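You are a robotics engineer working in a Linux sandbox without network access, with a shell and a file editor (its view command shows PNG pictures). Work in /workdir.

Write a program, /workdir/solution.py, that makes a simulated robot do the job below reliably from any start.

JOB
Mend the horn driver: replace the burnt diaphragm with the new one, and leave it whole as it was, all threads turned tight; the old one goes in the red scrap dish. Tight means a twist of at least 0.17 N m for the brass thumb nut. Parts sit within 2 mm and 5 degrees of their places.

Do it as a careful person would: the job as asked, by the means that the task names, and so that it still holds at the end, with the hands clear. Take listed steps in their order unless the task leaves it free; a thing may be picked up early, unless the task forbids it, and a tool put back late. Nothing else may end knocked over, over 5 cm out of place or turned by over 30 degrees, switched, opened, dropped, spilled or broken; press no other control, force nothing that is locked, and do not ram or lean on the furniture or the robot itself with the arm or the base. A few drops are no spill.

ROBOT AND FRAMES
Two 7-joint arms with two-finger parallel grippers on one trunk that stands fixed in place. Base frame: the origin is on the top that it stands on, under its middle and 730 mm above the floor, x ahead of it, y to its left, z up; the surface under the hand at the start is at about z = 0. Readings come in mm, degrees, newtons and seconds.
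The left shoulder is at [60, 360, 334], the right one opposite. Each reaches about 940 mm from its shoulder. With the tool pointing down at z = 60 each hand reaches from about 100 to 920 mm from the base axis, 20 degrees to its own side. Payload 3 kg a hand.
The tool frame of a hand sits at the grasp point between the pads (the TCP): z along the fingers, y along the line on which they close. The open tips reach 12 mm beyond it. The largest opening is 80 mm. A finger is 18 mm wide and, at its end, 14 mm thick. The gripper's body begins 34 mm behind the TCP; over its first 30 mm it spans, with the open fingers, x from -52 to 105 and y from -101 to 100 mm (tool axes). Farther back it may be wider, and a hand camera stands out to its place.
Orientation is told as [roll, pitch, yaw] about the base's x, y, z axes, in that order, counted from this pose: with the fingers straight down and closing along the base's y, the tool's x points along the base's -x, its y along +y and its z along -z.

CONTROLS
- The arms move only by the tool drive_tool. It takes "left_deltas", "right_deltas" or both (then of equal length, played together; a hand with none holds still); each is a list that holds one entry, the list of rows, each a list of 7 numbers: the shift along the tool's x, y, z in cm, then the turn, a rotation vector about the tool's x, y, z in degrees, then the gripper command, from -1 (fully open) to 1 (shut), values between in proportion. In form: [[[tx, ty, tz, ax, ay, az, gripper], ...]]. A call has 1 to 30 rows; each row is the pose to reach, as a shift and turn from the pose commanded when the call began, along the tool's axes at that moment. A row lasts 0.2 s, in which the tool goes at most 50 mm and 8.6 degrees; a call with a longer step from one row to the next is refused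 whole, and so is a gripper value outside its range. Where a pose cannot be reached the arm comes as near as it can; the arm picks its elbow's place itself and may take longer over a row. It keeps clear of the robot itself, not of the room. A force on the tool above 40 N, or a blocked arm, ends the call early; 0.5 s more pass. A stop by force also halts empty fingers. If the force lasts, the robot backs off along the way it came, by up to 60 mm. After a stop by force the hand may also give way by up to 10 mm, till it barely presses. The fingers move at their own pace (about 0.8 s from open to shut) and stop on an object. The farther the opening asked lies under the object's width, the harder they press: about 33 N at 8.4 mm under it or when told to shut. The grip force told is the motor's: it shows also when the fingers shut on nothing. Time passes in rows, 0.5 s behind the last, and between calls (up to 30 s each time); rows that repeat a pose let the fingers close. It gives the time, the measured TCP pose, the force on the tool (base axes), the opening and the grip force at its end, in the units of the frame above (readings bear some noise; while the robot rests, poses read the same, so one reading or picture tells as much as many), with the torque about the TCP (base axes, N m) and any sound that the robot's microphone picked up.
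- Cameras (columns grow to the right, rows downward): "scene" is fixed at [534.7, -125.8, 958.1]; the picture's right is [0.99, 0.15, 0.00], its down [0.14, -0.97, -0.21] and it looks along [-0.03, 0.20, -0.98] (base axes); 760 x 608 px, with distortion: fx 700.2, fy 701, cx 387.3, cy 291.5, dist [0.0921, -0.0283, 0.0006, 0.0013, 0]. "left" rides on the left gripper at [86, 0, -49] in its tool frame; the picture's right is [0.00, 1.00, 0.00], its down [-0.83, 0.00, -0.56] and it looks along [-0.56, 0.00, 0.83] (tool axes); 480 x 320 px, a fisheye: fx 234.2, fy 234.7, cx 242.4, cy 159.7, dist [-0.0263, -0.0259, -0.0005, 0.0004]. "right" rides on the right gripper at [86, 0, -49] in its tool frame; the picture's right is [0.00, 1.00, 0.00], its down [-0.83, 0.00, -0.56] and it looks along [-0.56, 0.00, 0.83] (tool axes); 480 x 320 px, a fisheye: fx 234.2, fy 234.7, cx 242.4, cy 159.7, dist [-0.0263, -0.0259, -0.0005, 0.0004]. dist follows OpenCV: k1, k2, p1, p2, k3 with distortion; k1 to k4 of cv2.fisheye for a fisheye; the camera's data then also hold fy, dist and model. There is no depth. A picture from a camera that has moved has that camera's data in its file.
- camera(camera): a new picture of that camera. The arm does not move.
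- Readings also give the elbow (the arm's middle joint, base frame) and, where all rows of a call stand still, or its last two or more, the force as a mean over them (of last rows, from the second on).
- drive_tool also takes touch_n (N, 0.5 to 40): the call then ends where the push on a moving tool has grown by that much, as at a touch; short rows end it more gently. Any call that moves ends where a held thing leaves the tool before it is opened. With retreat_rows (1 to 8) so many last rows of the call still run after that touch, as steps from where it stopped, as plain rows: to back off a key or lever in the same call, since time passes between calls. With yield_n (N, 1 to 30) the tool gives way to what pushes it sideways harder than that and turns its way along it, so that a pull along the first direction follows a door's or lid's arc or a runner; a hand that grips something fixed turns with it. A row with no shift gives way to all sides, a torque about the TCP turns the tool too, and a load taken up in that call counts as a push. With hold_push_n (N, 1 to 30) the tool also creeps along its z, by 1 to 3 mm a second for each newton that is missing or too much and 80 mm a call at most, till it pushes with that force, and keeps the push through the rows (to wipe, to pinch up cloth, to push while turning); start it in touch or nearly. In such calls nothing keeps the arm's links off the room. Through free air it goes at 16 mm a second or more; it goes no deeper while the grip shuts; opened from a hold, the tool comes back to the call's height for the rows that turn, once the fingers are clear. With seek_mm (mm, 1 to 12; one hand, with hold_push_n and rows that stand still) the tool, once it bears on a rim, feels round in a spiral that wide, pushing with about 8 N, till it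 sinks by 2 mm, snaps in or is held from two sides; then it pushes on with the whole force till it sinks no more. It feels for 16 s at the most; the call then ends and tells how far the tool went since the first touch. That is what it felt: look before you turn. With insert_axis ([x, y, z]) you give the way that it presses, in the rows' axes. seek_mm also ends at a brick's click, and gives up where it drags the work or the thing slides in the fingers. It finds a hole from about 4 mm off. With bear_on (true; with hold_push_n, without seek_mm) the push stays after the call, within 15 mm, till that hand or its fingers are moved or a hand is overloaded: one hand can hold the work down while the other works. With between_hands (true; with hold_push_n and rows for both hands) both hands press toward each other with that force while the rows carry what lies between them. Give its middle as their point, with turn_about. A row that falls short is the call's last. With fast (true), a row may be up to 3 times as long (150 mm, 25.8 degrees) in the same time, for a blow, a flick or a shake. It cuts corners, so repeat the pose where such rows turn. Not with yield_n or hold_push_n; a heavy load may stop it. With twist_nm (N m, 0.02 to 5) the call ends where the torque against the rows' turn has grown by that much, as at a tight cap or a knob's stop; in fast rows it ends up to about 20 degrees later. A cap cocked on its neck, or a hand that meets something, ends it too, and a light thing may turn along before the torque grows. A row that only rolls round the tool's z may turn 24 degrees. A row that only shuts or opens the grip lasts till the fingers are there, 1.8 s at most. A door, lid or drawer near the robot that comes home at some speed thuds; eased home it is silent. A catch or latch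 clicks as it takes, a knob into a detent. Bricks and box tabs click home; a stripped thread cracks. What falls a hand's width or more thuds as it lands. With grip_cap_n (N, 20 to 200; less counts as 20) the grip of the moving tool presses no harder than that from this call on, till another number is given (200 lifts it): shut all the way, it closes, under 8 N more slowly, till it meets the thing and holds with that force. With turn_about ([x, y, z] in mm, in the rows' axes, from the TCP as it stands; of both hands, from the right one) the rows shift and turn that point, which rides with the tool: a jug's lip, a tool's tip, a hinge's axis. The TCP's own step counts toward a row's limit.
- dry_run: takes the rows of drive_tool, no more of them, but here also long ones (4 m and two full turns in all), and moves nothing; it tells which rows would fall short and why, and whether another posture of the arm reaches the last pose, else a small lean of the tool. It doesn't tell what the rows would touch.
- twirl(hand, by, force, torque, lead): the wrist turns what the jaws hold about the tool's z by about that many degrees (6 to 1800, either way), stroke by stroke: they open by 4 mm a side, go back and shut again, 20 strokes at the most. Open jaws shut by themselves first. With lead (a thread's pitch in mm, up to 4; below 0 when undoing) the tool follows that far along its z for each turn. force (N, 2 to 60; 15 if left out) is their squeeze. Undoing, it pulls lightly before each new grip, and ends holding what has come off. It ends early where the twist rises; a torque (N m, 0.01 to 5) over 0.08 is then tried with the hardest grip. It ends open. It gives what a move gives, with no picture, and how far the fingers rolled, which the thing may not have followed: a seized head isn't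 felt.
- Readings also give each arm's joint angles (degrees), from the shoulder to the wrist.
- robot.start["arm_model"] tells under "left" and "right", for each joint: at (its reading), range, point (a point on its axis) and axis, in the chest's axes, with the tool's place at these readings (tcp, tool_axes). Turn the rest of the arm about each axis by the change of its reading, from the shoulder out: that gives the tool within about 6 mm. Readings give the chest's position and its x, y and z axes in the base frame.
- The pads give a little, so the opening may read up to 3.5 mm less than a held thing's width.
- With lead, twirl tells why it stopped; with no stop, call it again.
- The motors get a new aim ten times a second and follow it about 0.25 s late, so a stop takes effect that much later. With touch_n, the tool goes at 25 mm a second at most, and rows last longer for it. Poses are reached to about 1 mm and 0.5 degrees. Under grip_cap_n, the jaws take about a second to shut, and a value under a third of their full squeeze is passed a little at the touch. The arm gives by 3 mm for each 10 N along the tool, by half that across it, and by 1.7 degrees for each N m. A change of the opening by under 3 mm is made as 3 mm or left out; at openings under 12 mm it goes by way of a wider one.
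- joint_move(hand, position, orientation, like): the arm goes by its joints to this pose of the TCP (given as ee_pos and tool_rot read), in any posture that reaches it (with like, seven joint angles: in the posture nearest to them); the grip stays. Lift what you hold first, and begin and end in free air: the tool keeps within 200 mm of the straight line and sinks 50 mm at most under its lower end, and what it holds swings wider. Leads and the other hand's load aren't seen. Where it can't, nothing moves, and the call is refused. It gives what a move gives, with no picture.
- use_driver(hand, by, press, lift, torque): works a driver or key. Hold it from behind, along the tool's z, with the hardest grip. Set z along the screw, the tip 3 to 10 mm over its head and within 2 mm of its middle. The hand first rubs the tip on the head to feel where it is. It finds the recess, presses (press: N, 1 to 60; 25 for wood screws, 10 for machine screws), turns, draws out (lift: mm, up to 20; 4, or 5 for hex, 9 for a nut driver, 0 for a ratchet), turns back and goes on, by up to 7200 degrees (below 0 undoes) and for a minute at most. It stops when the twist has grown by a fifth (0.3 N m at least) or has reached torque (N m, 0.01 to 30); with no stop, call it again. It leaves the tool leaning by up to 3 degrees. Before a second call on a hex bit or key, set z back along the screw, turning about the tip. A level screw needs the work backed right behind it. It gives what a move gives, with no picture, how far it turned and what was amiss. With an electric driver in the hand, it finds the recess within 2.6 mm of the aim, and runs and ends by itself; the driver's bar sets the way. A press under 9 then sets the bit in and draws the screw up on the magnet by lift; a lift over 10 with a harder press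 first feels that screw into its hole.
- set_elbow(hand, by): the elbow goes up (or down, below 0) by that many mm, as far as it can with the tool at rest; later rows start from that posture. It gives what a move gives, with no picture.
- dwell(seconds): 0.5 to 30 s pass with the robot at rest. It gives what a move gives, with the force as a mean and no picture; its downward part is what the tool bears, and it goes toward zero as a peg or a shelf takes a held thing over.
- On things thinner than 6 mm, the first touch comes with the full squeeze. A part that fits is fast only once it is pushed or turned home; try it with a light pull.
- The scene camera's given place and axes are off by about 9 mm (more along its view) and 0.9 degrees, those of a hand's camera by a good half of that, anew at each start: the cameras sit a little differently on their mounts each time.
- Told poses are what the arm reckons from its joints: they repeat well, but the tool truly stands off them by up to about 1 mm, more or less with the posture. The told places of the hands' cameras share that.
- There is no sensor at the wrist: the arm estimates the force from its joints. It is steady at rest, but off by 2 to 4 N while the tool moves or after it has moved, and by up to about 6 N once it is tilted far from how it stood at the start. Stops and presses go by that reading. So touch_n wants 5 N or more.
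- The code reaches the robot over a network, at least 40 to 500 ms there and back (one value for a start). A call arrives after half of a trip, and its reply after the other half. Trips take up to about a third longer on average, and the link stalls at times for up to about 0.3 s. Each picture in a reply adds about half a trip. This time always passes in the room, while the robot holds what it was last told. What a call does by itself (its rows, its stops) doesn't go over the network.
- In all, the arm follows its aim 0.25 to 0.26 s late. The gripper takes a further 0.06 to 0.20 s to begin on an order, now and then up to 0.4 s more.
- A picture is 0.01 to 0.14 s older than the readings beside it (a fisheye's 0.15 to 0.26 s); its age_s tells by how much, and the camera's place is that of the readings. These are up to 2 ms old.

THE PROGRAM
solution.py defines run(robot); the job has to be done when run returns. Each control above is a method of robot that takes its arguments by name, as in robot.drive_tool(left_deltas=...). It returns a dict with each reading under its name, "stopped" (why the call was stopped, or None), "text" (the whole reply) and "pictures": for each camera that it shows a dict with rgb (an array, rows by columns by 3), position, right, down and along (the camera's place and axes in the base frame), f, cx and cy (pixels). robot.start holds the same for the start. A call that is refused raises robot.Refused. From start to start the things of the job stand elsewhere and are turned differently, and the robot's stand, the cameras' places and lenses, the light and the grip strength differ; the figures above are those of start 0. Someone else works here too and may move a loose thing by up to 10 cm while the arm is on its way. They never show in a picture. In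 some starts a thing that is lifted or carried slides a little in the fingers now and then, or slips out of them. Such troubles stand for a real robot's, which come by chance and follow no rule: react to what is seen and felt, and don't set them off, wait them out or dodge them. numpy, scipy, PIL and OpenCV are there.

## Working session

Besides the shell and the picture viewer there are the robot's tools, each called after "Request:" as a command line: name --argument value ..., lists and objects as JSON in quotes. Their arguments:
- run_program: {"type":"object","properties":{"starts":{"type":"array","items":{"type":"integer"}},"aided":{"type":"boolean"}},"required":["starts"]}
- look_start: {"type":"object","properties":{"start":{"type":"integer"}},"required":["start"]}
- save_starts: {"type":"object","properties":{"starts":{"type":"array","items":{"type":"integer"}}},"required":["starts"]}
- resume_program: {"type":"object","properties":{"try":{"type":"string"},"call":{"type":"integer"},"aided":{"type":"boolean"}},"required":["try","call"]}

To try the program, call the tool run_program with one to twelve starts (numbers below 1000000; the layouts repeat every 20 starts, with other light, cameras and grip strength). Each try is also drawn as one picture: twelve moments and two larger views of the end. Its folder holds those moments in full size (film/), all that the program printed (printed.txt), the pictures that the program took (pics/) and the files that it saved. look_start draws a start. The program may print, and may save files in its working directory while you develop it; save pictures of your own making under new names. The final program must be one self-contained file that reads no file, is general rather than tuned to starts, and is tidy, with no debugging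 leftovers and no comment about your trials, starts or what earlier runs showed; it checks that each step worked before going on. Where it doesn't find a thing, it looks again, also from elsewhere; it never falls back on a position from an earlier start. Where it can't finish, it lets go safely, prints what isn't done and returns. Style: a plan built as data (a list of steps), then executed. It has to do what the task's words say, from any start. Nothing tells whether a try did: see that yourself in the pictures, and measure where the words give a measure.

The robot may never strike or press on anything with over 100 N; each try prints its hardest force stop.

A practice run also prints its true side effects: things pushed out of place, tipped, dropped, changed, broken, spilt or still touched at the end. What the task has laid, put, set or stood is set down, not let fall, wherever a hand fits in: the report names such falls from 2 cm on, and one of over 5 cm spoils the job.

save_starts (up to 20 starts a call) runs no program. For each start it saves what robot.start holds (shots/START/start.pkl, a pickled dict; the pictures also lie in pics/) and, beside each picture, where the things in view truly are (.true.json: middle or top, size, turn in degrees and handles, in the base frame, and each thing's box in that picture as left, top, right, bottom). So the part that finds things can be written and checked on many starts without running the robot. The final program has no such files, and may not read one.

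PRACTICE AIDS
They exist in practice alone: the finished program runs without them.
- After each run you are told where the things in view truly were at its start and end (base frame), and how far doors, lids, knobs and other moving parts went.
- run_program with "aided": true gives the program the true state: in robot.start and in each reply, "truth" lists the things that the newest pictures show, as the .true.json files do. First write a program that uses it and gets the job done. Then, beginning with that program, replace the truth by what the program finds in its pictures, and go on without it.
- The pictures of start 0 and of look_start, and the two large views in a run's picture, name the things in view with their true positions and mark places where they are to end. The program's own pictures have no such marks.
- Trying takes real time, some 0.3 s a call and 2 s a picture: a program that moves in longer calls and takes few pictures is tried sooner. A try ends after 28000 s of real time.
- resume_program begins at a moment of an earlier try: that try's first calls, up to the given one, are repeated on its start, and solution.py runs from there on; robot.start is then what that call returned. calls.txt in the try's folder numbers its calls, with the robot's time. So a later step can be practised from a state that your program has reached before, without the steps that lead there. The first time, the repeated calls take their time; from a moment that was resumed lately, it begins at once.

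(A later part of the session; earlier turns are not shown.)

View /workdir/pics/all0.png

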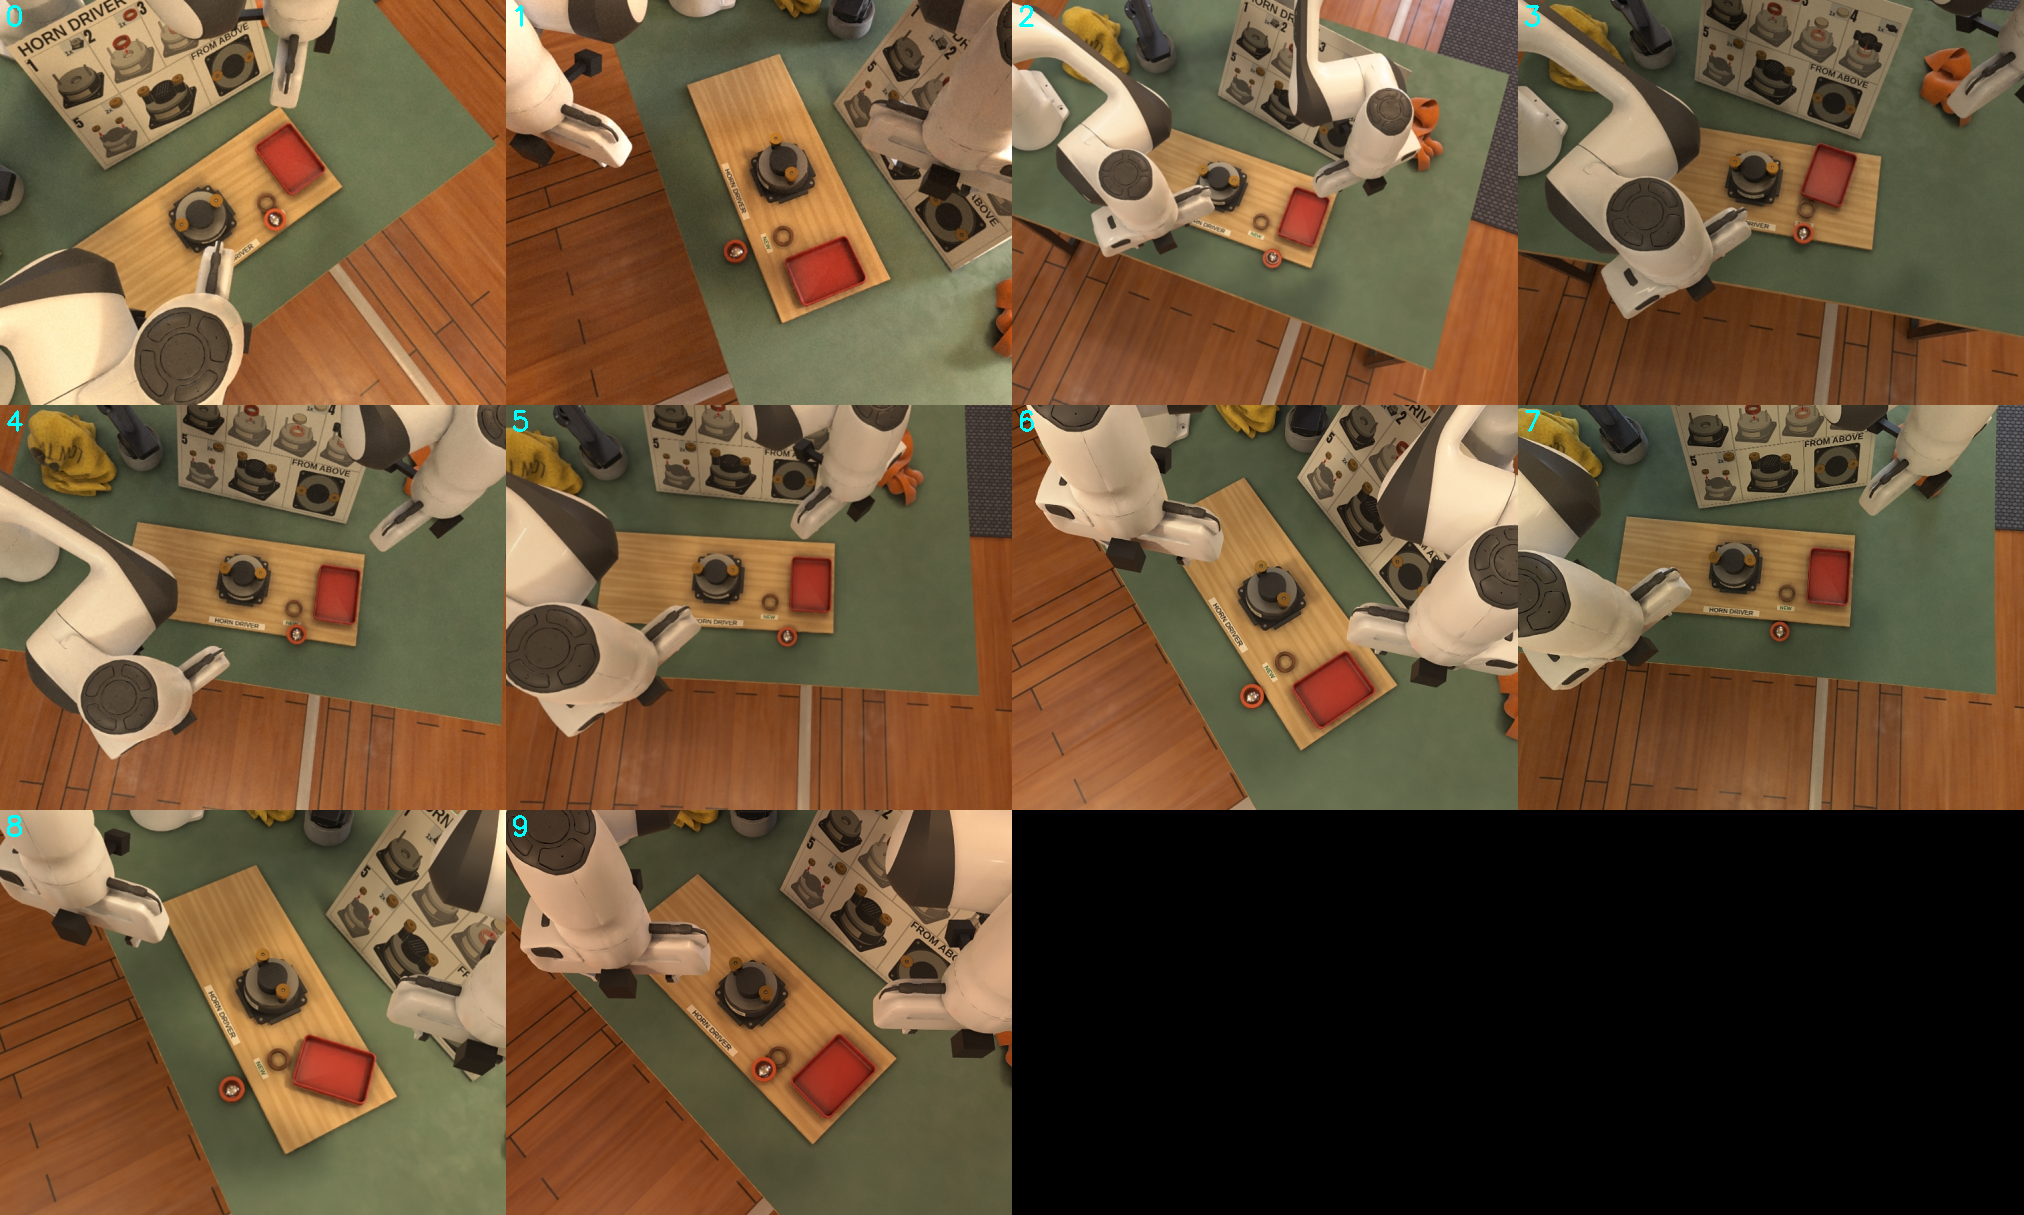

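View /workdir/pics/all1.png

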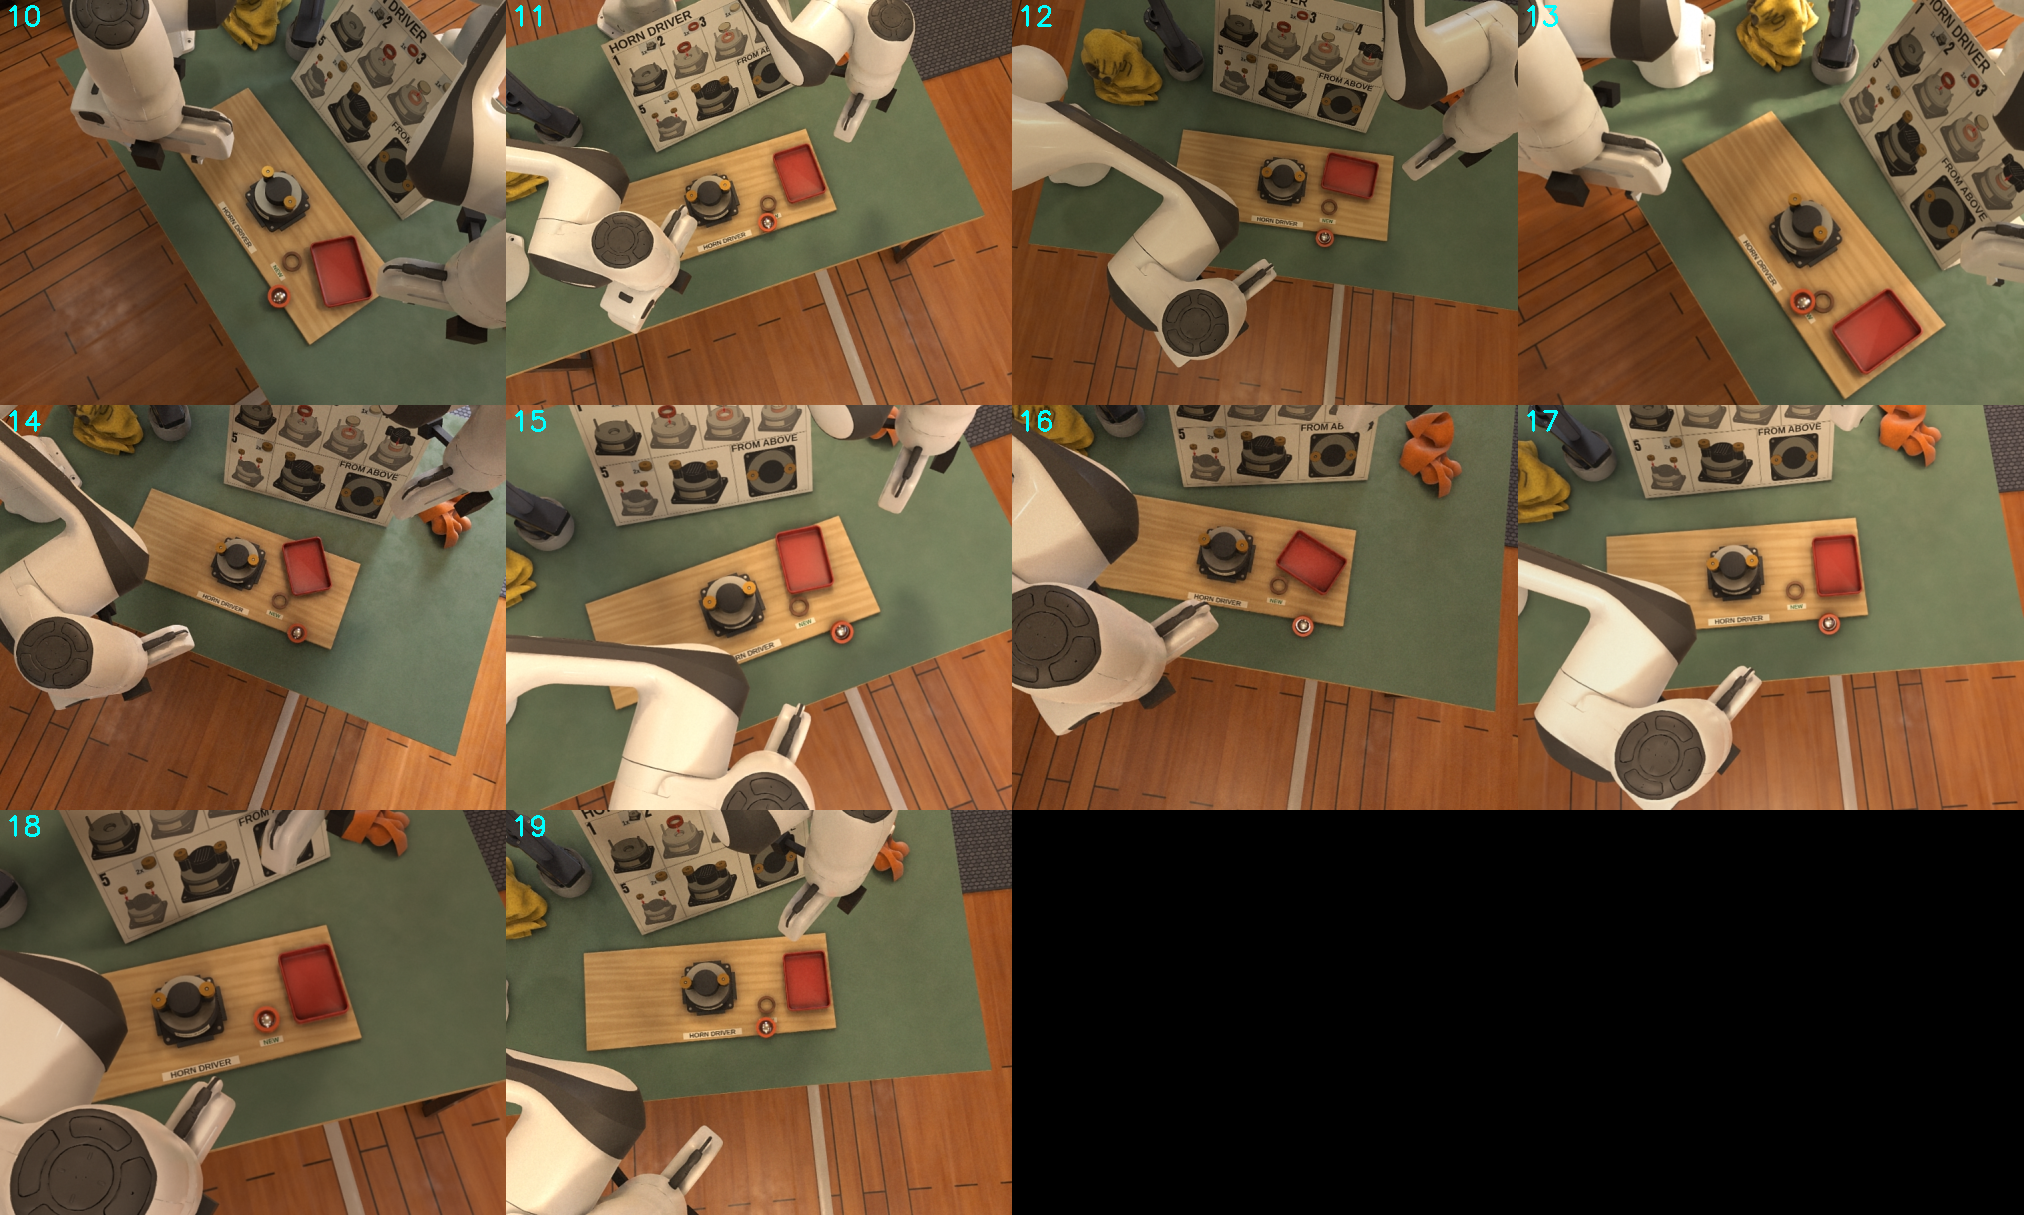

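```bash
cd /workdir; python3 -c "
import json,pickle
for i in range(20):
    T={}
    for c in ['scene','left','right']:
        for t in json.load(open(f'shots/{i}/pics/000_{c}.true.json'))['things']:
            if 'centre' in t: T[(t['name'],tuple(t['centre']))]=t
    s=pickle.load(open(f'shots/{i}/start.pkl','rb'))
    print('==',i,s['left_ee_pos'],s['right_ee_pos'],s['pictures']['scene']['position'],s['chest position'])
    for k,t in sorted(T.items()): print('   ',t['name'],t['centre'],t.get('size'),t.get('yaw'),t.get('tilt'),t.get('foot_top_z'))
"; python3 -c "import cv2,scipy,numpy;print(cv2.__version__,scipy.__version__,numpy.__version__)"; python3 -c "import torch"; python3 -c "import matplotlib"; python3 -c "import sklearn"; which gcc g++
```

```text
== 0 [536.3, 222.3, 329.1] [487.7, -174.6, 312.5] [ 534.7 -125.8  958.1] [-0.1, -0.0, 334.0]
    brass thumb nut [390.0, -21.0, 86.0] [25.0, 25.0, 14.0] 45.0 0 [79.0, 93.0]
    brass thumb nut [445.0, 35.0, 86.0] [25.0, 25.0, 14.0] 45.0 0 [79.0, 93.0]
    driver cover [417.0, 7.0, 67.0] [96.0, 54.0, 24.0] 45.0 0 [55.0, 79.0]
    driver repair board [421.0, 3.0, 8.0] [550.0, 220.0, 16.0] 45.0 0 [0.0, 16.0]
    horn driver leaflet [293.0, 289.0, 133.0] [420.0, 193.0, 265.0] 41.0 0 [0.0, 265.0]
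    horn driver magnet [417.0, 7.0, 51.0] [104.0, 104.0, 83.0] 45.0 0 [9.0, 92.0]
    new diaphragm [563.0, 27.0, 18.0] [44.0, 44.0, 17.0] -121.0 2 [8.0, 27.0]
    orange cloth [492.0, 518.0, 19.0] None None None None
    red scrap dish [575.0, 158.0, 20.0] [95.0, 130.0, 22.0] 45.0 0 [9.0, 31.0]
== 1 [484.2, 236.7, 345.1] [628.2, -228.4, 334.4] [807.9 140.8 947.1] [0.0, -0.1, 334.2]
    brass thumb nut [390.0, -21.0, 86.0] [25.0, 25.0, 14.0] 45.0 0 [79.0, 93.0]
    brass thumb nut [445.0, 35.0, 86.0] [25.0, 25.0, 14.0] 45.0 0 [79.0, 93.0]
    driver cover [417.0, 7.0, 67.0] [96.0, 54.0, 24.0] 45.0 0 [55.0, 79.0]
    driver repair board [421.0, 3.0, 8.0] [550.0, 220.0, 16.0] 45.0 0 [0.0, 16.0]
    horn driver leaflet [272.0, 269.0, 133.0] [420.0, 193.0, 265.0] 52.0 0 [0.0, 265.0]
    horn driver magnet [417.0, 7.0, 51.0] [104.0, 104.0, 83.0] 45.0 0 [9.0, 92.0]
    new diaphragm [605.0, -13.0, 9.0] [44.0, 44.0, 17.0] 69.0 0 [0.0, 17.0]
    orange cloth [492.0, 518.0, 19.0] None None None None
    red scrap dish [575.0, 158.0, 20.0] [95.0, 130.0, 22.0] 45.0 0 [9.0, 31.0]
== 2 [611.6, 240.1, 277.5] [567.1, -146.9, 325.9] [ 888.8  -96.1 1289.9] [0.0, 0.1, 333.9]
    brass thumb nut [390.0, -21.0, 86.0] [25.0, 25.0, 14.0] 45.0 0 [79.0, 93.0]
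    brass thumb nut [445.0, 35.0, 86.0] [25.0, 25.0, 14.0] 45.0 0 [79.0, 93.0]
    driver cover [417.0, 7.0, 67.0] [96.0, 54.0, 24.0] 45.0 0 [55.0, 79.0]
    driver repair board [421.0, 3.0, 8.0] [550.0, 220.0, 16.0] 45.0 0 [0.0, 16.0]
    horn driver leaflet [296.0, 298.0, 133.0] [420.0, 193.0, 265.0] 34.0 0 [0.0, 265.0]
    horn driver magnet [417.0, 7.0, 51.0] [104.0, 104.0, 83.0] 45.0 0 [9.0, 92.0]
    new diaphragm [633.0, 48.0, 14.0] [44.0, 44.0, 17.0] -173.0 32 [-10.0, 37.0]
    orange cloth [492.0, 518.0, 19.0] None None None None
    red scrap dish [575.0, 158.0, 20.0] [95.0, 130.0, 22.0] 45.0 0 [9.0, 31.0]
== 3 [625.3, 311.2, 362.9] [576.3, -211.5, 291.6] [ 750.3 -185.4  983.8] [-0.0, 0.1, 333.9]
    brass thumb nut [390.0, -21.0, 86.0] [25.0, 25.0, 14.0] 45.0 0 [79.0, 93.0]
    brass thumb nut [445.0, 35.0, 86.0] [25.0, 25.0, 14.0] 45.0 0 [79.0, 93.0]
    driver cover [417.0, 7.0, 67.0] [96.0, 54.0, 24.0] 45.0 0 [55.0, 79.0]
    driver repair board [421.0, 3.0, 8.0] [550.0, 220.0, 16.0] 45.0 0 [0.0, 16.0]
    horn driver magnet [417.0, 7.0, 51.0] [104.0, 104.0, 83.0] 45.0 0 [9.0, 92.0]
    new diaphragm [582.0, 19.0, 18.0] [44.0, 44.0, 17.0] 65.0 0 [9.0, 26.0]
    orange cloth [491.0, 519.0, 19.0] None None None None
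    red scrap dish [509.0, 145.0, 20.0] [95.0, 130.0, 22.0] -145.0 0 [9.0, 31.0]
== 4 [569.5, 267.0, 288.8] [569.4, -231.2, 292.3] [ 649.1 -133.6  999.6] [-0.0, -0.1, 333.9]
    brass thumb nut [390.0, -21.0, 86.0] [25.0, 25.0, 14.0] 45.0 0 [79.0, 93.0]
    brass thumb nut [445.0, 35.0, 86.0] [25.0, 25.0, 14.0] 45.0 0 [79.0, 93.0]
    driver cover [417.0, 7.0, 67.0] [96.0, 54.0, 24.0] 45.0 0 [55.0, 79.0]
    driver repair board [421.0, 3.0, 8.0] [550.0, 220.0, 16.0] 45.0 0 [0.0, 16.0]
    horn driver leaflet [227.0, 229.0, 133.0] [420.0, 193.0, 265.0] 40.0 0 [0.0, 265.0]
    horn driver magnet [417.0, 7.0, 51.0] [104.0, 104.0, 83.0] 45.0 0 [9.0, 92.0]
    new diaphragm [593.0, 27.0, 18.0] [44.0, 44.0, 17.0] 54.0 0 [9.0, 26.0]
    orange cloth [492.0, 518.0, 19.0] None None None None
    red scrap dish [575.0, 158.0, 20.0] [95.0, 130.0, 22.0] 45.0 0 [9.0, 31.0]
== 5 [530.4, 218.9, 283.1] [545.6, -197.5, 363.5] [ 687.5 -110.5  991.4] [0.1, 0.0, 334.2]
    brass thumb nut [390.0, -21.0, 86.0] [25.0, 25.0, 14.0] 45.0 0 [79.0, 93.0]
    brass thumb nut [445.0, 35.0, 86.0] [25.0, 25.0, 14.0] 45.0 0 [79.0, 93.0]
    driver cover [417.0, 7.0, 67.0] [96.0, 54.0, 24.0] 45.0 0 [55.0, 79.0]
    driver repair board [421.0, 3.0, 8.0] [550.0, 220.0, 16.0] 45.0 0 [0.0, 16.0]
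    horn driver leaflet [232.0, 254.0, 133.0] [420.0, 193.0, 265.0] 43.0 0 [0.0, 265.0]
    horn driver magnet [417.0, 7.0, 51.0] [104.0, 104.0, 83.0] 45.0 0 [9.0, 92.0]
    new diaphragm [627.0, 35.0, 10.0] [44.0, 44.0, 17.0] -65.0 7 [-2.0, 22.0]
    orange cloth [492.0, 518.0, 19.0] None None None None
    red scrap dish [575.0, 158.0, 20.0] [95.0, 130.0, 22.0] 45.0 0 [9.0, 31.0]
== 6 [566.0, 235.2, 299.5] [524.5, -138.8, 370.4] [795.6  69.6 973.8] [0.0, -0.0, 334.1]
    brass thumb nut [390.0, -21.0, 86.0] [25.0, 25.0, 14.0] 45.0 0 [79.0, 93.0]
    brass thumb nut [445.0, 35.0, 86.0] [25.0, 25.0, 14.0] 45.0 0 [79.0, 93.0]
    driver cover [417.0, 7.0, 67.0] [96.0, 54.0, 24.0] 45.0 0 [55.0, 79.0]
    driver repair board [421.0, 3.0, 8.0] [550.0, 220.0, 16.0] 45.0 0 [0.0, 16.0]
    horn driver leaflet [201.0, 218.0, 133.0] [420.0, 193.0, 265.0] 45.0 0 [0.0, 265.0]
    horn driver magnet [417.0, 7.0, 51.0] [104.0, 104.0, 83.0] 45.0 0 [9.0, 92.0]
    new diaphragm [618.0, 13.0, 9.0] [44.0, 44.0, 17.0] -175.0 0 [0.0, 17.0]
    orange cloth [492.0, 518.0, 19.0] None None None None
    red scrap dish [575.0, 158.0, 20.0] [95.0, 130.0, 22.0] 45.0 0 [9.0, 31.0]
== 7 [564.7, 294.2, 299.5] [496.5, -194.8, 364.8] [681.9 -81.8 976.5] [-0.1, -0.0, 334.1]
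    brass thumb nut [390.0, -21.0, 86.0] [25.0, 25.0, 14.0] 45.0 0 [79.0, 93.0]
    brass thumb nut [445.0, 35.0, 86.0] [25.0, 25.0, 14.0] 45.0 0 [79.0, 93.0]
    driver cover [417.0, 7.0, 67.0] [96.0, 54.0, 24.0] 45.0 0 [55.0, 79.0]
    driver repair board [421.0, 4.0, 8.0] [550.0, 220.0, 16.0] 45.0 0 [0.0, 16.0]
    horn driver leaflet [272.0, 261.0, 133.0] [420.0, 193.0, 265.0] 58.0 0 [0.0, 265.0]
    horn driver magnet [417.0, 7.0, 51.0] [104.0, 104.0, 83.0] 45.0 0 [9.0, 92.0]
    new diaphragm [598.0, -10.0, 9.0] [44.0, 44.0, 17.0] -20.0 0 [0.0, 17.0]
    orange cloth [491.0, 519.0, 19.0] None None None None
    red scrap dish [575.0, 158.0, 20.0] [95.0, 130.0, 22.0] 45.0 0 [9.0, 31.0]
== 8 [543.7, 282.8, 308.8] [535.4, -206.8, 309.7] [839.2 114.1 949.2] [0.1, 0.1, 334.0]
    brass thumb nut [390.0, -21.0, 86.0] [25.0, 25.0, 14.0] 45.0 0 [79.0, 93.0]
    brass thumb nut [445.0, 35.0, 86.0] [25.0, 25.0, 14.0] 45.0 0 [79.0, 93.0]
    driver cover [417.0, 7.0, 67.0] [96.0, 54.0, 24.0] 45.0 0 [55.0, 79.0]
    driver repair board [421.0, 3.0, 8.0] [550.0, 220.0, 16.0] 45.0 0 [0.0, 16.0]
    horn driver leaflet [264.0, 284.0, 133.0] [420.0, 193.0, 265.0] 53.0 0 [0.0, 265.0]
    horn driver magnet [417.0, 7.0, 51.0] [104.0, 104.0, 83.0] 45.0 0 [9.0, 92.0]
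    new diaphragm [619.0, -1.0, 9.0] [44.0, 44.0, 17.0] 14.0 0 [0.0, 17.0]
    orange cloth [492.0, 518.0, 19.0] None None None None
    red scrap dish [530.0, 158.0, 20.0] [95.0, 130.0, 22.0] 1.0 0 [9.0, 31.0]
== 9 [579.0, 262.9, 328.4] [515.4, -132.0, 329.9] [790.1  43.4 954.9] [-0.2, -0.0, 333.9]
    brass thumb nut [390.0, -21.0, 86.0] [25.0, 25.0, 14.0] 45.0 0 [79.0, 93.0]
    brass thumb nut [445.0, 35.0, 86.0] [25.0, 25.0, 14.0] 45.0 0 [79.0, 93.0]
    driver cover [417.0, 7.0, 67.0] [96.0, 54.0, 24.0] 45.0 0 [55.0, 79.0]
    driver repair board [421.0, 3.0, 8.0] [550.0, 220.0, 16.0] 45.0 0 [0.0, 16.0]
    horn driver leaflet [260.0, 276.0, 133.0] [420.0, 193.0, 265.0] 46.0 0 [0.0, 265.0]
    horn driver magnet [417.0, 7.0, 51.0] [104.0, 104.0, 83.0] 45.0 0 [9.0, 92.0]
    new diaphragm [566.0, 33.0, 18.0] [44.0, 44.0, 17.0] 4.0 2 [8.0, 28.0]
    orange cloth [492.0, 518.0, 19.0] None None None None
    red scrap dish [575.0, 158.0, 20.0] [95.0, 130.0, 22.0] 45.0 0 [9.0, 31.0]
== 10 [643.4, 261.0, 348.7] [506.5, -152.6, 363.2] [ 795.4   43.6 1005. ] [0.0, 0.0, 333.9]
    brass thumb nut [390.0, -21.0, 86.0] [25.0, 25.0, 14.0] 45.0 0 [79.0, 93.0]
    brass thumb nut [445.0, 35.0, 86.0] [25.0, 25.0, 14.0] 45.0 0 [79.0, 93.0]
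    driver cover [417.0, 7.0, 67.0] [96.0, 54.0, 24.0] 45.0 0 [55.0, 79.0]
    driver repair board [421.0, 4.0, 8.0] [550.0, 220.0, 16.0] 45.0 0 [0.0, 16.0]
    horn driver magnet [417.0, 7.0, 51.0] [104.0, 104.0, 83.0] 45.0 0 [9.0, 92.0]
    new diaphragm [617.0, 47.0, 18.0] [44.0, 44.0, 17.0] -121.0 0 [9.0, 26.0]
    orange cloth [491.0, 519.0, 19.0] None None None None
    red scrap dish [543.0, 157.0, 20.0] [95.0, 130.0, 22.0] 113.0 0 [9.0, 31.0]
== 11 [647.7, 248.1, 284.4] [481.4, -216.3, 335.7] [ 702.2 -271.3 1283. ] [-0.1, -0.1, 333.9]
    brass thumb nut [390.0, -21.0, 86.0] [25.0, 25.0, 14.0] 45.0 0 [79.0, 93.0]
    brass thumb nut [445.0, 35.0, 86.0] [25.0, 25.0, 14.0] 45.0 0 [79.0, 93.0]
    driver cover [417.0, 7.0, 67.0] [96.0, 54.0, 24.0] 45.0 0 [55.0, 79.0]
    driver repair board [421.0, 3.0, 8.0] [550.0, 220.0, 16.0] 45.0 0 [0.0, 16.0]
    horn driver leaflet [280.0, 283.0, 133.0] [420.0, 193.0, 265.0] 54.0 0 [0.0, 265.0]
    horn driver magnet [417.0, 7.0, 51.0] [104.0, 104.0, 83.0] 45.0 0 [9.0, 92.0]
    new diaphragm [561.0, 15.0, 18.0] [44.0, 44.0, 17.0] 18.0 0 [9.0, 26.0]
    orange cloth [492.0, 518.0, 19.0] None None None None
    red scrap dish [575.0, 158.0, 20.0] [95.0, 130.0, 22.0] 45.0 0 [9.0, 31.0]
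== 12 [589.3, 234.4, 293.4] [572.0, -248.6, 294.6] [ 572.5 -154.6 1011.3] [-0.1, -0.1, 334.0]
    brass thumb nut [390.0, -21.0, 86.0] [25.0, 25.0, 14.0] 45.0 0 [79.0, 93.0]
    brass thumb nut [445.0, 35.0, 86.0] [25.0, 25.0, 14.0] 45.0 0 [79.0, 93.0]
    driver cover [417.0, 7.0, 67.0] [96.0, 54.0, 24.0] 45.0 0 [55.0, 79.0]
    driver repair board [421.0, 3.0, 8.0] [550.0, 220.0, 16.0] 45.0 0 [0.0, 16.0]
    horn driver leaflet [221.0, 213.0, 133.0] [420.0, 193.0, 265.0] 36.0 0 [0.0, 265.0]
    horn driver magnet [417.0, 7.0, 51.0] [104.0, 104.0, 83.0] 45.0 0 [9.0, 92.0]
    new diaphragm [593.0, 3.0, 13.0] [44.0, 44.0, 17.0] 78.0 26 [-9.0, 34.0]
    orange cloth [492.0, 518.0, 19.0] None None None None
    red scrap dish [510.0, 149.0, 20.0] [95.0, 130.0, 22.0] 129.0 0 [9.0, 31.0]
== 13 [572.0, 291.6, 346.5] [552.3, -254.2, 358.5] [838.7  27.4 961.3] [-0.2, -0.1, 334.1]
    brass thumb nut [390.0, -21.0, 86.0] [25.0, 25.0, 14.0] 45.0 0 [79.0, 93.0]
    brass thumb nut [445.0, 35.0, 86.0] [25.0, 25.0, 14.0] 45.0 0 [79.0, 93.0]
    driver cover [417.0, 7.0, 67.0] [96.0, 54.0, 24.0] 45.0 0 [55.0, 79.0]
    horn driver magnet [417.0, 7.0, 51.0] [104.0, 104.0, 83.0] 45.0 0 [9.0, 92.0]
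    new diaphragm [551.0, 25.0, 18.0] [44.0, 44.0, 17.0] 90.0 2 [8.0, 27.0]
    orange cloth [492.0, 518.0, 19.0] None None None None
    red scrap dish [575.0, 158.0, 20.0] [95.0, 130.0, 22.0] 45.0 0 [9.0, 31.0]
== 14 [541.8, 329.4, 328.5] [586.8, -231.6, 282.4] [693.8 -64.8 969.6] [-0.1, -0.1, 333.9]
    brass thumb nut [390.0, -21.0, 86.0] [25.0, 25.0, 14.0] 45.0 0 [79.0, 93.0]
    brass thumb nut [445.0, 35.0, 86.0] [25.0, 25.0, 14.0] 45.0 0 [79.0, 93.0]
    driver cover [417.0, 7.0, 67.0] [96.0, 54.0, 24.0] 45.0 0 [55.0, 79.0]
    driver repair board [421.0, 4.0, 8.0] [550.0, 220.0, 16.0] 45.0 0 [0.0, 16.0]
    horn driver leaflet [270.0, 279.0, 133.0] [420.0, 193.0, 265.0] 50.0 0 [0.0, 265.0]
    horn driver magnet [417.0, 7.0, 51.0] [104.0, 104.0, 83.0] 45.0 0 [9.0, 92.0]
    new diaphragm [628.0, 64.0, 18.0] [44.0, 44.0, 17.0] 144.0 0 [9.0, 26.0]
    orange cloth [491.0, 519.0, 19.0] None None None None
    red scrap dish [492.0, 151.0, 20.0] [95.0, 130.0, 22.0] 77.0 0 [9.0, 31.0]
== 15 [611.1, 268.6, 278.7] [604.6, -244.6, 304.0] [ 571.1 -187.7 1003.5] [0.0, 0.1, 333.8]
    brass thumb nut [390.0, -21.0, 86.0] [25.0, 25.0, 14.0] 45.0 0 [79.0, 93.0]
    brass thumb nut [445.0, 35.0, 86.0] [25.0, 25.0, 14.0] 45.0 0 [79.0, 93.0]
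    driver cover [417.0, 7.0, 67.0] [96.0, 54.0, 24.0] 45.0 0 [55.0, 79.0]
    driver repair board [421.0, 4.0, 8.0] [550.0, 220.0, 16.0] 45.0 0 [0.0, 16.0]
    horn driver leaflet [238.0, 261.0, 133.0] [420.0, 193.0, 265.0] 36.0 0 [0.0, 265.0]
    horn driver magnet [417.0, 7.0, 51.0] [104.0, 104.0, 83.0] 45.0 0 [9.0, 92.0]
    new diaphragm [637.0, 49.0, 13.0] [44.0, 44.0, 17.0] 77.0 28 [-9.0, 35.0]
    orange cloth [491.0, 519.0, 19.0] None None None None
    red scrap dish [511.0, 152.0, 20.0] [95.0, 130.0, 22.0] -143.0 0 [9.0, 31.0]
== 16 [476.3, 303.3, 346.3] [600.8, -197.6, 371.6] [ 722.3 -103.9  953.1] [0.0, 0.0, 334.2]
    brass thumb nut [390.0, -21.0, 86.0] [25.0, 25.0, 14.0] 45.0 0 [79.0, 93.0]
    brass thumb nut [445.0, 35.0, 86.0] [25.0, 25.0, 14.0] 45.0 0 [79.0, 93.0]
    driver cover [417.0, 7.0, 67.0] [96.0, 54.0, 24.0] 45.0 0 [55.0, 79.0]
    horn driver leaflet [260.0, 248.0, 133.0] [420.0, 193.0, 265.0] 57.0 0 [0.0, 265.0]
    horn driver magnet [417.0, 7.0, 51.0] [104.0, 104.0, 83.0] 45.0 0 [9.0, 92.0]
    new diaphragm [642.0, 51.0, 13.0] [44.0, 44.0, 17.0] 108.0 28 [-7.0, 33.0]
    orange cloth [491.0, 519.0, 19.0] None None None None
    red scrap dish [542.0, 146.0, 20.0] [95.0, 130.0, 22.0] -69.0 0 [9.0, 31.0]
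== 17 [482.8, 290.9, 364.8] [608.9, -236.8, 302.7] [ 640.6 -147.6  983.1] [-0.1, -0.0, 334.0]
    brass thumb nut [390.0, -21.0, 86.0] [25.0, 25.0, 14.0] 45.0 0 [79.0, 93.0]
    brass thumb nut [445.0, 35.0, 86.0] [25.0, 25.0, 14.0] 45.0 0 [79.0, 93.0]
    driver cover [417.0, 7.0, 67.0] [96.0, 54.0, 24.0] 45.0 0 [55.0, 79.0]
    driver repair board [421.0, 4.0, 8.0] [550.0, 220.0, 16.0] 45.0 0 [0.0, 16.0]
    horn driver leaflet [224.0, 227.0, 133.0] [420.0, 193.0, 265.0] 47.0 0 [0.0, 265.0]
    horn driver magnet [417.0, 7.0, 51.0] [104.0, 104.0, 83.0] 45.0 0 [9.0, 92.0]
    new diaphragm [641.0, 51.0, 13.0] [44.0, 44.0, 17.0] -118.0 26 [-7.0, 33.0]
    orange cloth [491.0, 519.0, 19.0] None None None None
    red scrap dish [575.0, 158.0, 20.0] [95.0, 130.0, 22.0] 45.0 0 [9.0, 31.0]
== 18 [491.8, 252.2, 266.9] [601.6, -226.8, 327.3] [ 692.  -187.3  914.8] [-0.0, 0.1, 334.1]
    brass thumb nut [390.0, -21.0, 86.0] [25.0, 25.0, 14.0] 45.0 0 [79.0, 93.0]
    brass thumb nut [445.0, 35.0, 86.0] [25.0, 25.0, 14.0] 45.0 0 [79.0, 93.0]
    driver cover [417.0, 7.0, 67.0] [96.0, 54.0, 24.0] 45.0 0 [55.0, 79.0]
    driver repair board [421.0, 4.0, 8.0] [550.0, 220.0, 16.0] 45.0 0 [0.0, 16.0]
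    horn driver leaflet [277.0, 283.0, 133.0] [420.0, 193.0, 265.0] 57.0 0 [0.0, 265.0]
    horn driver magnet [417.0, 7.0, 51.0] [104.0, 104.0, 83.0] 45.0 0 [9.0, 92.0]
    new diaphragm [541.0, 60.0, 19.0] [44.0, 44.0, 17.0] 45.0 0 [10.0, 27.0]
    orange cloth [491.0, 519.0, 19.0] None None None None
    red scrap dish [575.0, 158.0, 20.0] [95.0, 130.0, 22.0] 45.0 0 [9.0, 31.0]
== 19 [524.2, 220.9, 294.1] [628.1, -256.3, 343.2] [621.3 -49.1 968.5] [0.1, 0.2, 334.0]
    brass thumb nut [390.0, -21.0, 86.0] [25.0, 25.0, 14.0] 45.0 0 [79.0, 93.0]
    brass thumb nut [445.0, 35.0, 86.0] [25.0, 25.0, 14.0] 45.0 0 [79.0, 93.0]
    driver cover [417.0, 7.0, 67.0] [96.0, 54.0, 24.0] 45.0 0 [55.0, 79.0]
    driver repair board [421.0, 4.0, 8.0] [550.0, 220.0, 16.0] 45.0 0 [0.0, 16.0]
    horn driver leaflet [237.0, 233.0, 133.0] [420.0, 193.0, 265.0] 61.0 0 [0.0, 265.0]
    horn driver magnet [417.0, 7.0, 51.0] [104.0, 104.0, 83.0] 45.0 0 [9.0, 92.0]
    new diaphragm [573.0, 20.0, 18.0] [44.0, 44.0, 17.0] 124.0 0 [9.0, 26.0]
    orange cloth [491.0, 519.0, 19.0] None None None None
    red scrap dish [575.0, 158.0, 20.0] [95.0, 130.0, 22.0] 45.0 0 [9.0, 31.0]
4.12.0 1.16.1 2.3.5Traceback (most recent call last):
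  File "<string>", line 1, in <module>
    import torch
ModuleNotFoundError: No module named 'torch'
Traceback (most recent call last):
  File "<string>", line 1, in <module>
    import matplotlib
ModuleNotFoundError: No module named 'matplotlib'
Traceback (most recent call last):
  File "<string>", line 1, in <module>
    import sklearn
ModuleNotFoundError: No module named 'sklearn'
which: no gcc in (/usr/local/sbin:/usr/local/bin:/usr/sbin:/usr/bin:/sbin:/bin)
which: no g++ in (/usr/local/sbin:/usr/local/bin:/usr/sbin:/usr/bin:/sbin:/bin)
```

```bash
cd /workdir; python3 -c "
import cv2,numpy as np
a=cv2.imread('shots/12/pics/000_scene.png')[0:210,290:600]
b=cv2.imread('shots/13/pics/000_scene.png')[0:420,450:760]
cv2.imwrite('pics/leaf.png',np.hstack([cv2.resize(a,None,fx=4,fy=4,interpolation=cv2.INTER_CUBIC),cv2.resize(b,None,fx=2,fy=2,interpolation=cv2.INTER_CUBIC)]))
"
```

```text
(no output)
```

View /workdir/pics/leaf.png

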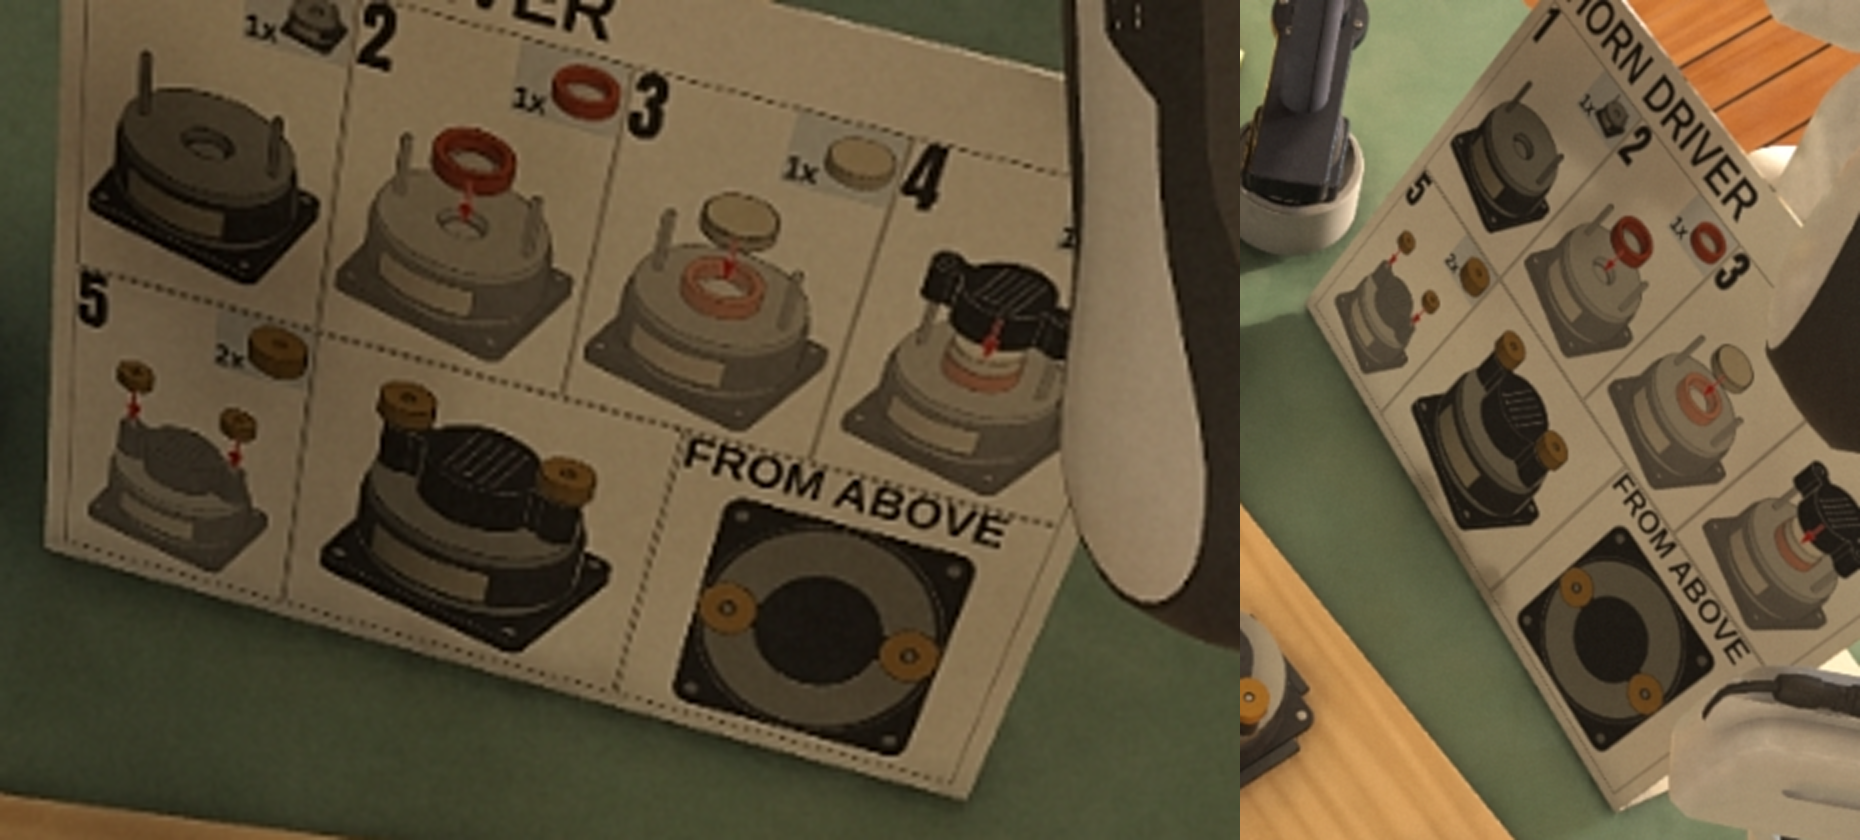

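```bash
mkdir -p /workdir/dev; cd /workdir; cat > dev/base.py <<'EOF'
import numpy as np, cv2, pickle, time, os
from scipy.spatial.transform import Rotation as Rot
DOWN=np.diag([-1.,1.,-1.])
def rot(r,p,y): return Rot.from_euler('xyz',[r,p,y],degrees=True).as_matrix()@DOWN
class Arm:
    def __init__(s,robot,side):
        s.r=robot; s.side=side; s.last=robot.start; s.grip=-1 if s.opening>78 else (1 if s.last[side+'_finger_force']>5 else 1-s.opening/40)
    @property
    def pos(s): return np.array(s.last[s.side+'_ee_pos'],float)
    @property
    def R(s): return rot(*s.last[s.side+'_tool_rot'])
    @property
    def opening(s): return s.last[s.side+'_opening']
    def show(s,tag):
        l=s.last;h=s.side
        print(tag,'t',l['clock'],l[h+'_ee_pos'],l[h+'_tool_rot'],'F',l[h+'_wrist_force'],'T',l[h+'_torque'],'op',l[h+'_opening'],l[h+'_finger_force'],'stop',l['stopped'],list(l.get('pictures',{})))
    def go(s,p=None,R=None,opening=None,step=30.,turn=8.,hold=0,**kw):
        if opening is not None: s.grip=float(np.clip(1-opening/40,-1,1))
        p=s.pos if p is None else np.array(p,float)
        R=s.R if R is None else (rot(0,0,R) if np.isscalar(R) else R)
        while True:
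            d=s.R.T@(p-s.pos); w=Rot.from_matrix(s.R.T@R).as_rotvec(degrees=True)
            n=max(1,int(np.ceil(max(np.linalg.norm(d)/step,np.linalg.norm(w)/turn))))
            m=min(n,30-hold)
            rows=[[*(d*k/n/10),*(w*k/n),s.grip] for k in range(1,m+1)]
            rows+= [rows[-1]]*hold
            s.last=s.r.drive_tool(**{s.side+'_deltas':[[list(map(float,x)) for x in rows]]},**kw)
            if m==n or s.last['stopped']: return s.last
    def call(s,name,**kw):
        s.last=getattr(s.r,name)(**kw); return s.last
SAVED=[]
def snap(arm,tag,cam=None):
    cam=cam or arm.side
    r=arm.r.camera(camera=cam)
    SAVED.append((tag,cam,r))
    pickle.dump(SAVED,open('snaps.pkl','wb'))
    return r
def truth(r,names=('diaph','nut','cover','pad','felt','dish')):
    for t in r.get('truth',[]):
        if any(n in t['name'] for n in names) and 'centre' in t: print('    T',t['name'],t['centre'],t.get('size'),t.get('yaw'),t.get('tilt'),t.get('foot_top_z'))
EOF
cat > dev/e1.py <<'EOF'
def run(robot):
    print(os.getcwd(), os.path.exists('/workdir/dev/base.py'))
    L=Arm(robot,'left'); A=Arm(robot,'right')
    L.go([L.pos[0],L.pos[1],420]); L.show('up')
    L.go([520,480,420]); L.show('away'); print(L.last['text'])
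    A.last=L.last
    A.go([417,7,200],45); A.show('over'); print(A.last['text'])
    r=snap(A,'over'); print(r['text']); print(r.keys()); truth(r)
    snap(A,'scene','scene')
    A.go([390,-21,130],45,40); A.show('nut'); snap(A,'nut')
    A.go([390,-21,93],45,40,step=10); A.show('nut'); snap(A,'nut2')
    A.call('twirl',hand='right',by=-1800,force=30,lead=-1.0); A.show('tw'); print(A.last['text'])
    r=snap(A,'tw');truth(r)
EOF
cat dev/base.py dev/e1.py > solution.py
```

```text
(no output)
```

Request:
run_program --starts '[0]' --aided true

```text
start 0: the program ran to its end; ended at 78 s after 11 calls; force stops 0; side effects: none; picture: runs/002_start0/film.png
truly, at the start (base frame, mm): new diaphragm middle [563.0, 27.0, 18.0], turned -121.0 degrees; driver cover middle [417.0, 7.0, 67.0], turned 45.0 degrees; brass thumb nut middle [390.0, -21.0, 86.0], turned 45.0 degrees; brass thumb nut middle [445.0, 35.0, 86.0], turned 45.0 degrees; red scrap dish top [575.0, 158.0, 13.0], turned 45.0 degrees; red scrap dish middle [575.0, 158.0, 20.0], turned 45.0 degrees; horn driver magnet middle [417.0, 7.0, 51.0], turned 45.0 degrees; horn driver leaflet middle [293.0, 289.0, 133.0], turned 41.0 degrees; driver repair board middle [421.0, 3.0, 8.0], turned 45.0 degrees; orange cloth middle [492.0, 518.0, 19.0], its own corners [[582.0, 475.0, 1.0], [563.0, 558.0, 1.0], [448.0, 513.0, 23.0], [507.0, 464.0, 1.0]], 22% lying open
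truly, at the end (base frame, mm): new diaphragm middle [562.0, 27.0, 18.0], turned -121.0 degrees; driver cover middle [416.0, 6.0, 67.0], turned 45.0 degrees; brass thumb nut middle [388.0, -21.0, 89.0], turned -85.0 degrees; brass thumb nut middle [444.0, 34.0, 86.0], turned 45.0 degrees; red scrap dish top [574.0, 157.0, 13.0], turned 45.0 degrees; horn driver magnet middle [416.0, 6.0, 51.0], turned 45.0 degrees; driver repair board middle [420.0, 3.0, 8.0], turned 45.0 degrees; red scrap dish middle [574.0, 157.0, 20.0], turned 45.0 degrees; horn driver leaflet middle [293.0, 289.0, 133.0], turned 41.0 degrees; orange cloth middle [492.0, 518.0, 19.0], its own corners [[582.0, 475.0, 1.0], [563.0, 558.0, 1.0], [448.0, 513.0, 23.0], [507.0, 464.0, 1.0]], 22% lying open
.6, 73.1, -11.7]
left_elbow: [52.1, 377.9, 660.2]
right_ee_pos: [417.0, 7.6, 200.1]
right_tool_rot: [0.1, 0.3, 45.1]
right_wrist_force: [0.1, 0.4, 0.5]
right_torque: [-0.14, -0.25, 0.23]
right_opening: 80.0
right_finger_force: 0.0
right_joint angles: [85.6, 6.6, -39.7, 133.6, 6.5, 41.8, -4.0]
right_elbow: [119.9, -265.0, 641.0]
right joints allow a turn about the tool's z of: [150.0, -200.0]
chest position: [-0.1, -0.0, 334.0]
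chest axes: [[1.0, 0.0, 0.0], [0.0, 1.0, 0.0], [0.0, 0.0, 1.0]]
taken
dict_keys(['stopped', 'text', 'taken', 'truth', 'pictures'])
    T new diaphragm [563.0, 27.0, 18.0] [44.0, 44.0, 17.0] -121.0 2 [8.0, 27.0]
    T driver cover [417.0, 7.0, 67.0] [96.0, 54.0, 24.0] 45.0 0 [55.0, 79.0]
    T brass thumb nut [390.0, -21.0, 86.0] [25.0, 25.0, 14.0] 45.0 0 [79.0, 93.0]
    T brass thumb nut [445.0, 35.0, 86.0] [25.0, 25.0, 14.0] 45.0 0 [79.0, 93.0]
    T red scrap dish [575.0, 158.0, 20.0] [95.0, 130.0, 22.0] 45.0 0 [9.0, 31.0]
nut t 9.6 [390.2, -21.5, 129.6] [-0.1, -0.2, 45.0] F [-0.1, 0.9, 0.5] T [-0.24, 0.04, 0.13] op 40.1 0.1 stop None []
nut t 11.9 [390.0, -20.7, 92.6] [-0.1, -0.2, 45.0] F [-0.1, 0.6, 0.4] T [-0.33, 0.07, 0.05] op 40.1 0.1 stop None []
tw t 77.7 [388.3, -20.7, 94.9] [0.1, 0.0, -84.8] F [-0.3, 0.2, -0.1] T [-0.23, 0.01, 0.05] op 38.2 0.1 stop None []
clock: 77.7
left_ee_pos: [520.2, 479.8, 419.7]
left_tool_rot: [0.0, 0.0, -0.1]
left_wrist_force: [1.4, -1.4, 0.1]
left_mean force: [1.43, -1.39, 0.06]
left_torque: [0.19, 0.16, 0.06]
left_opening: 80.0
left_finger_force: 0.0
left_joint angles: [-0.4, -15.7, -12.7, 122.3, -3.6, 73.1, -11.7]
left_elbow: [52.1, 377.9, 660.2]
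right_ee_pos: [388.3, -20.7, 94.9]
right_tool_rot: [0.1, 0.0, -84.8]
right_wrist_force: [-0.3, 0.2, -0.1]
right_mean force: [-0.26, 0.23, -0.05]
right_torque: [-0.23, 0.01, 0.05]
right_opening: 38.2
right_finger_force: 0.1
right_joint angles: [-11.9, 24.7, 52.7, 140.2, -40.8, 30.6, -200.5]
right_elbow: [247.0, -332.1, 600.0]
chest position: [-0.1, -0.0, 334.0]
chest axes: [[1.0, 0.0, 0.0], [0.0, 1.0, 0.0], [0.0, 0.0, 1.0]]
fingers rolled: -950.0
strokes: 6
    T new diaphragm [562.0, 27.0, 18.0] [44.0, 44.0, 17.0] -121.0 2 [8.0, 27.0]
    T driver cover [416.0, 6.0, 67.0] [96.0, 54.0, 24.0] 45.0 0 [55.0, 79.0]
    T brass thumb nut [388.0, -21.0, 89.0] [25.0, 25.0, 14.0] -85.0 0 [82.0, 96.0]
    T brass thumb nut [444.0, 34.0, 86.0] [25.0, 25.0, 14.0] 45.0 0 [79.0, 93.0]
    T red scrap dish [574.0, 157.0, 20.0] [95.0, 130.0, 22.0] 45.0 0 [9.0, 31.0]
```

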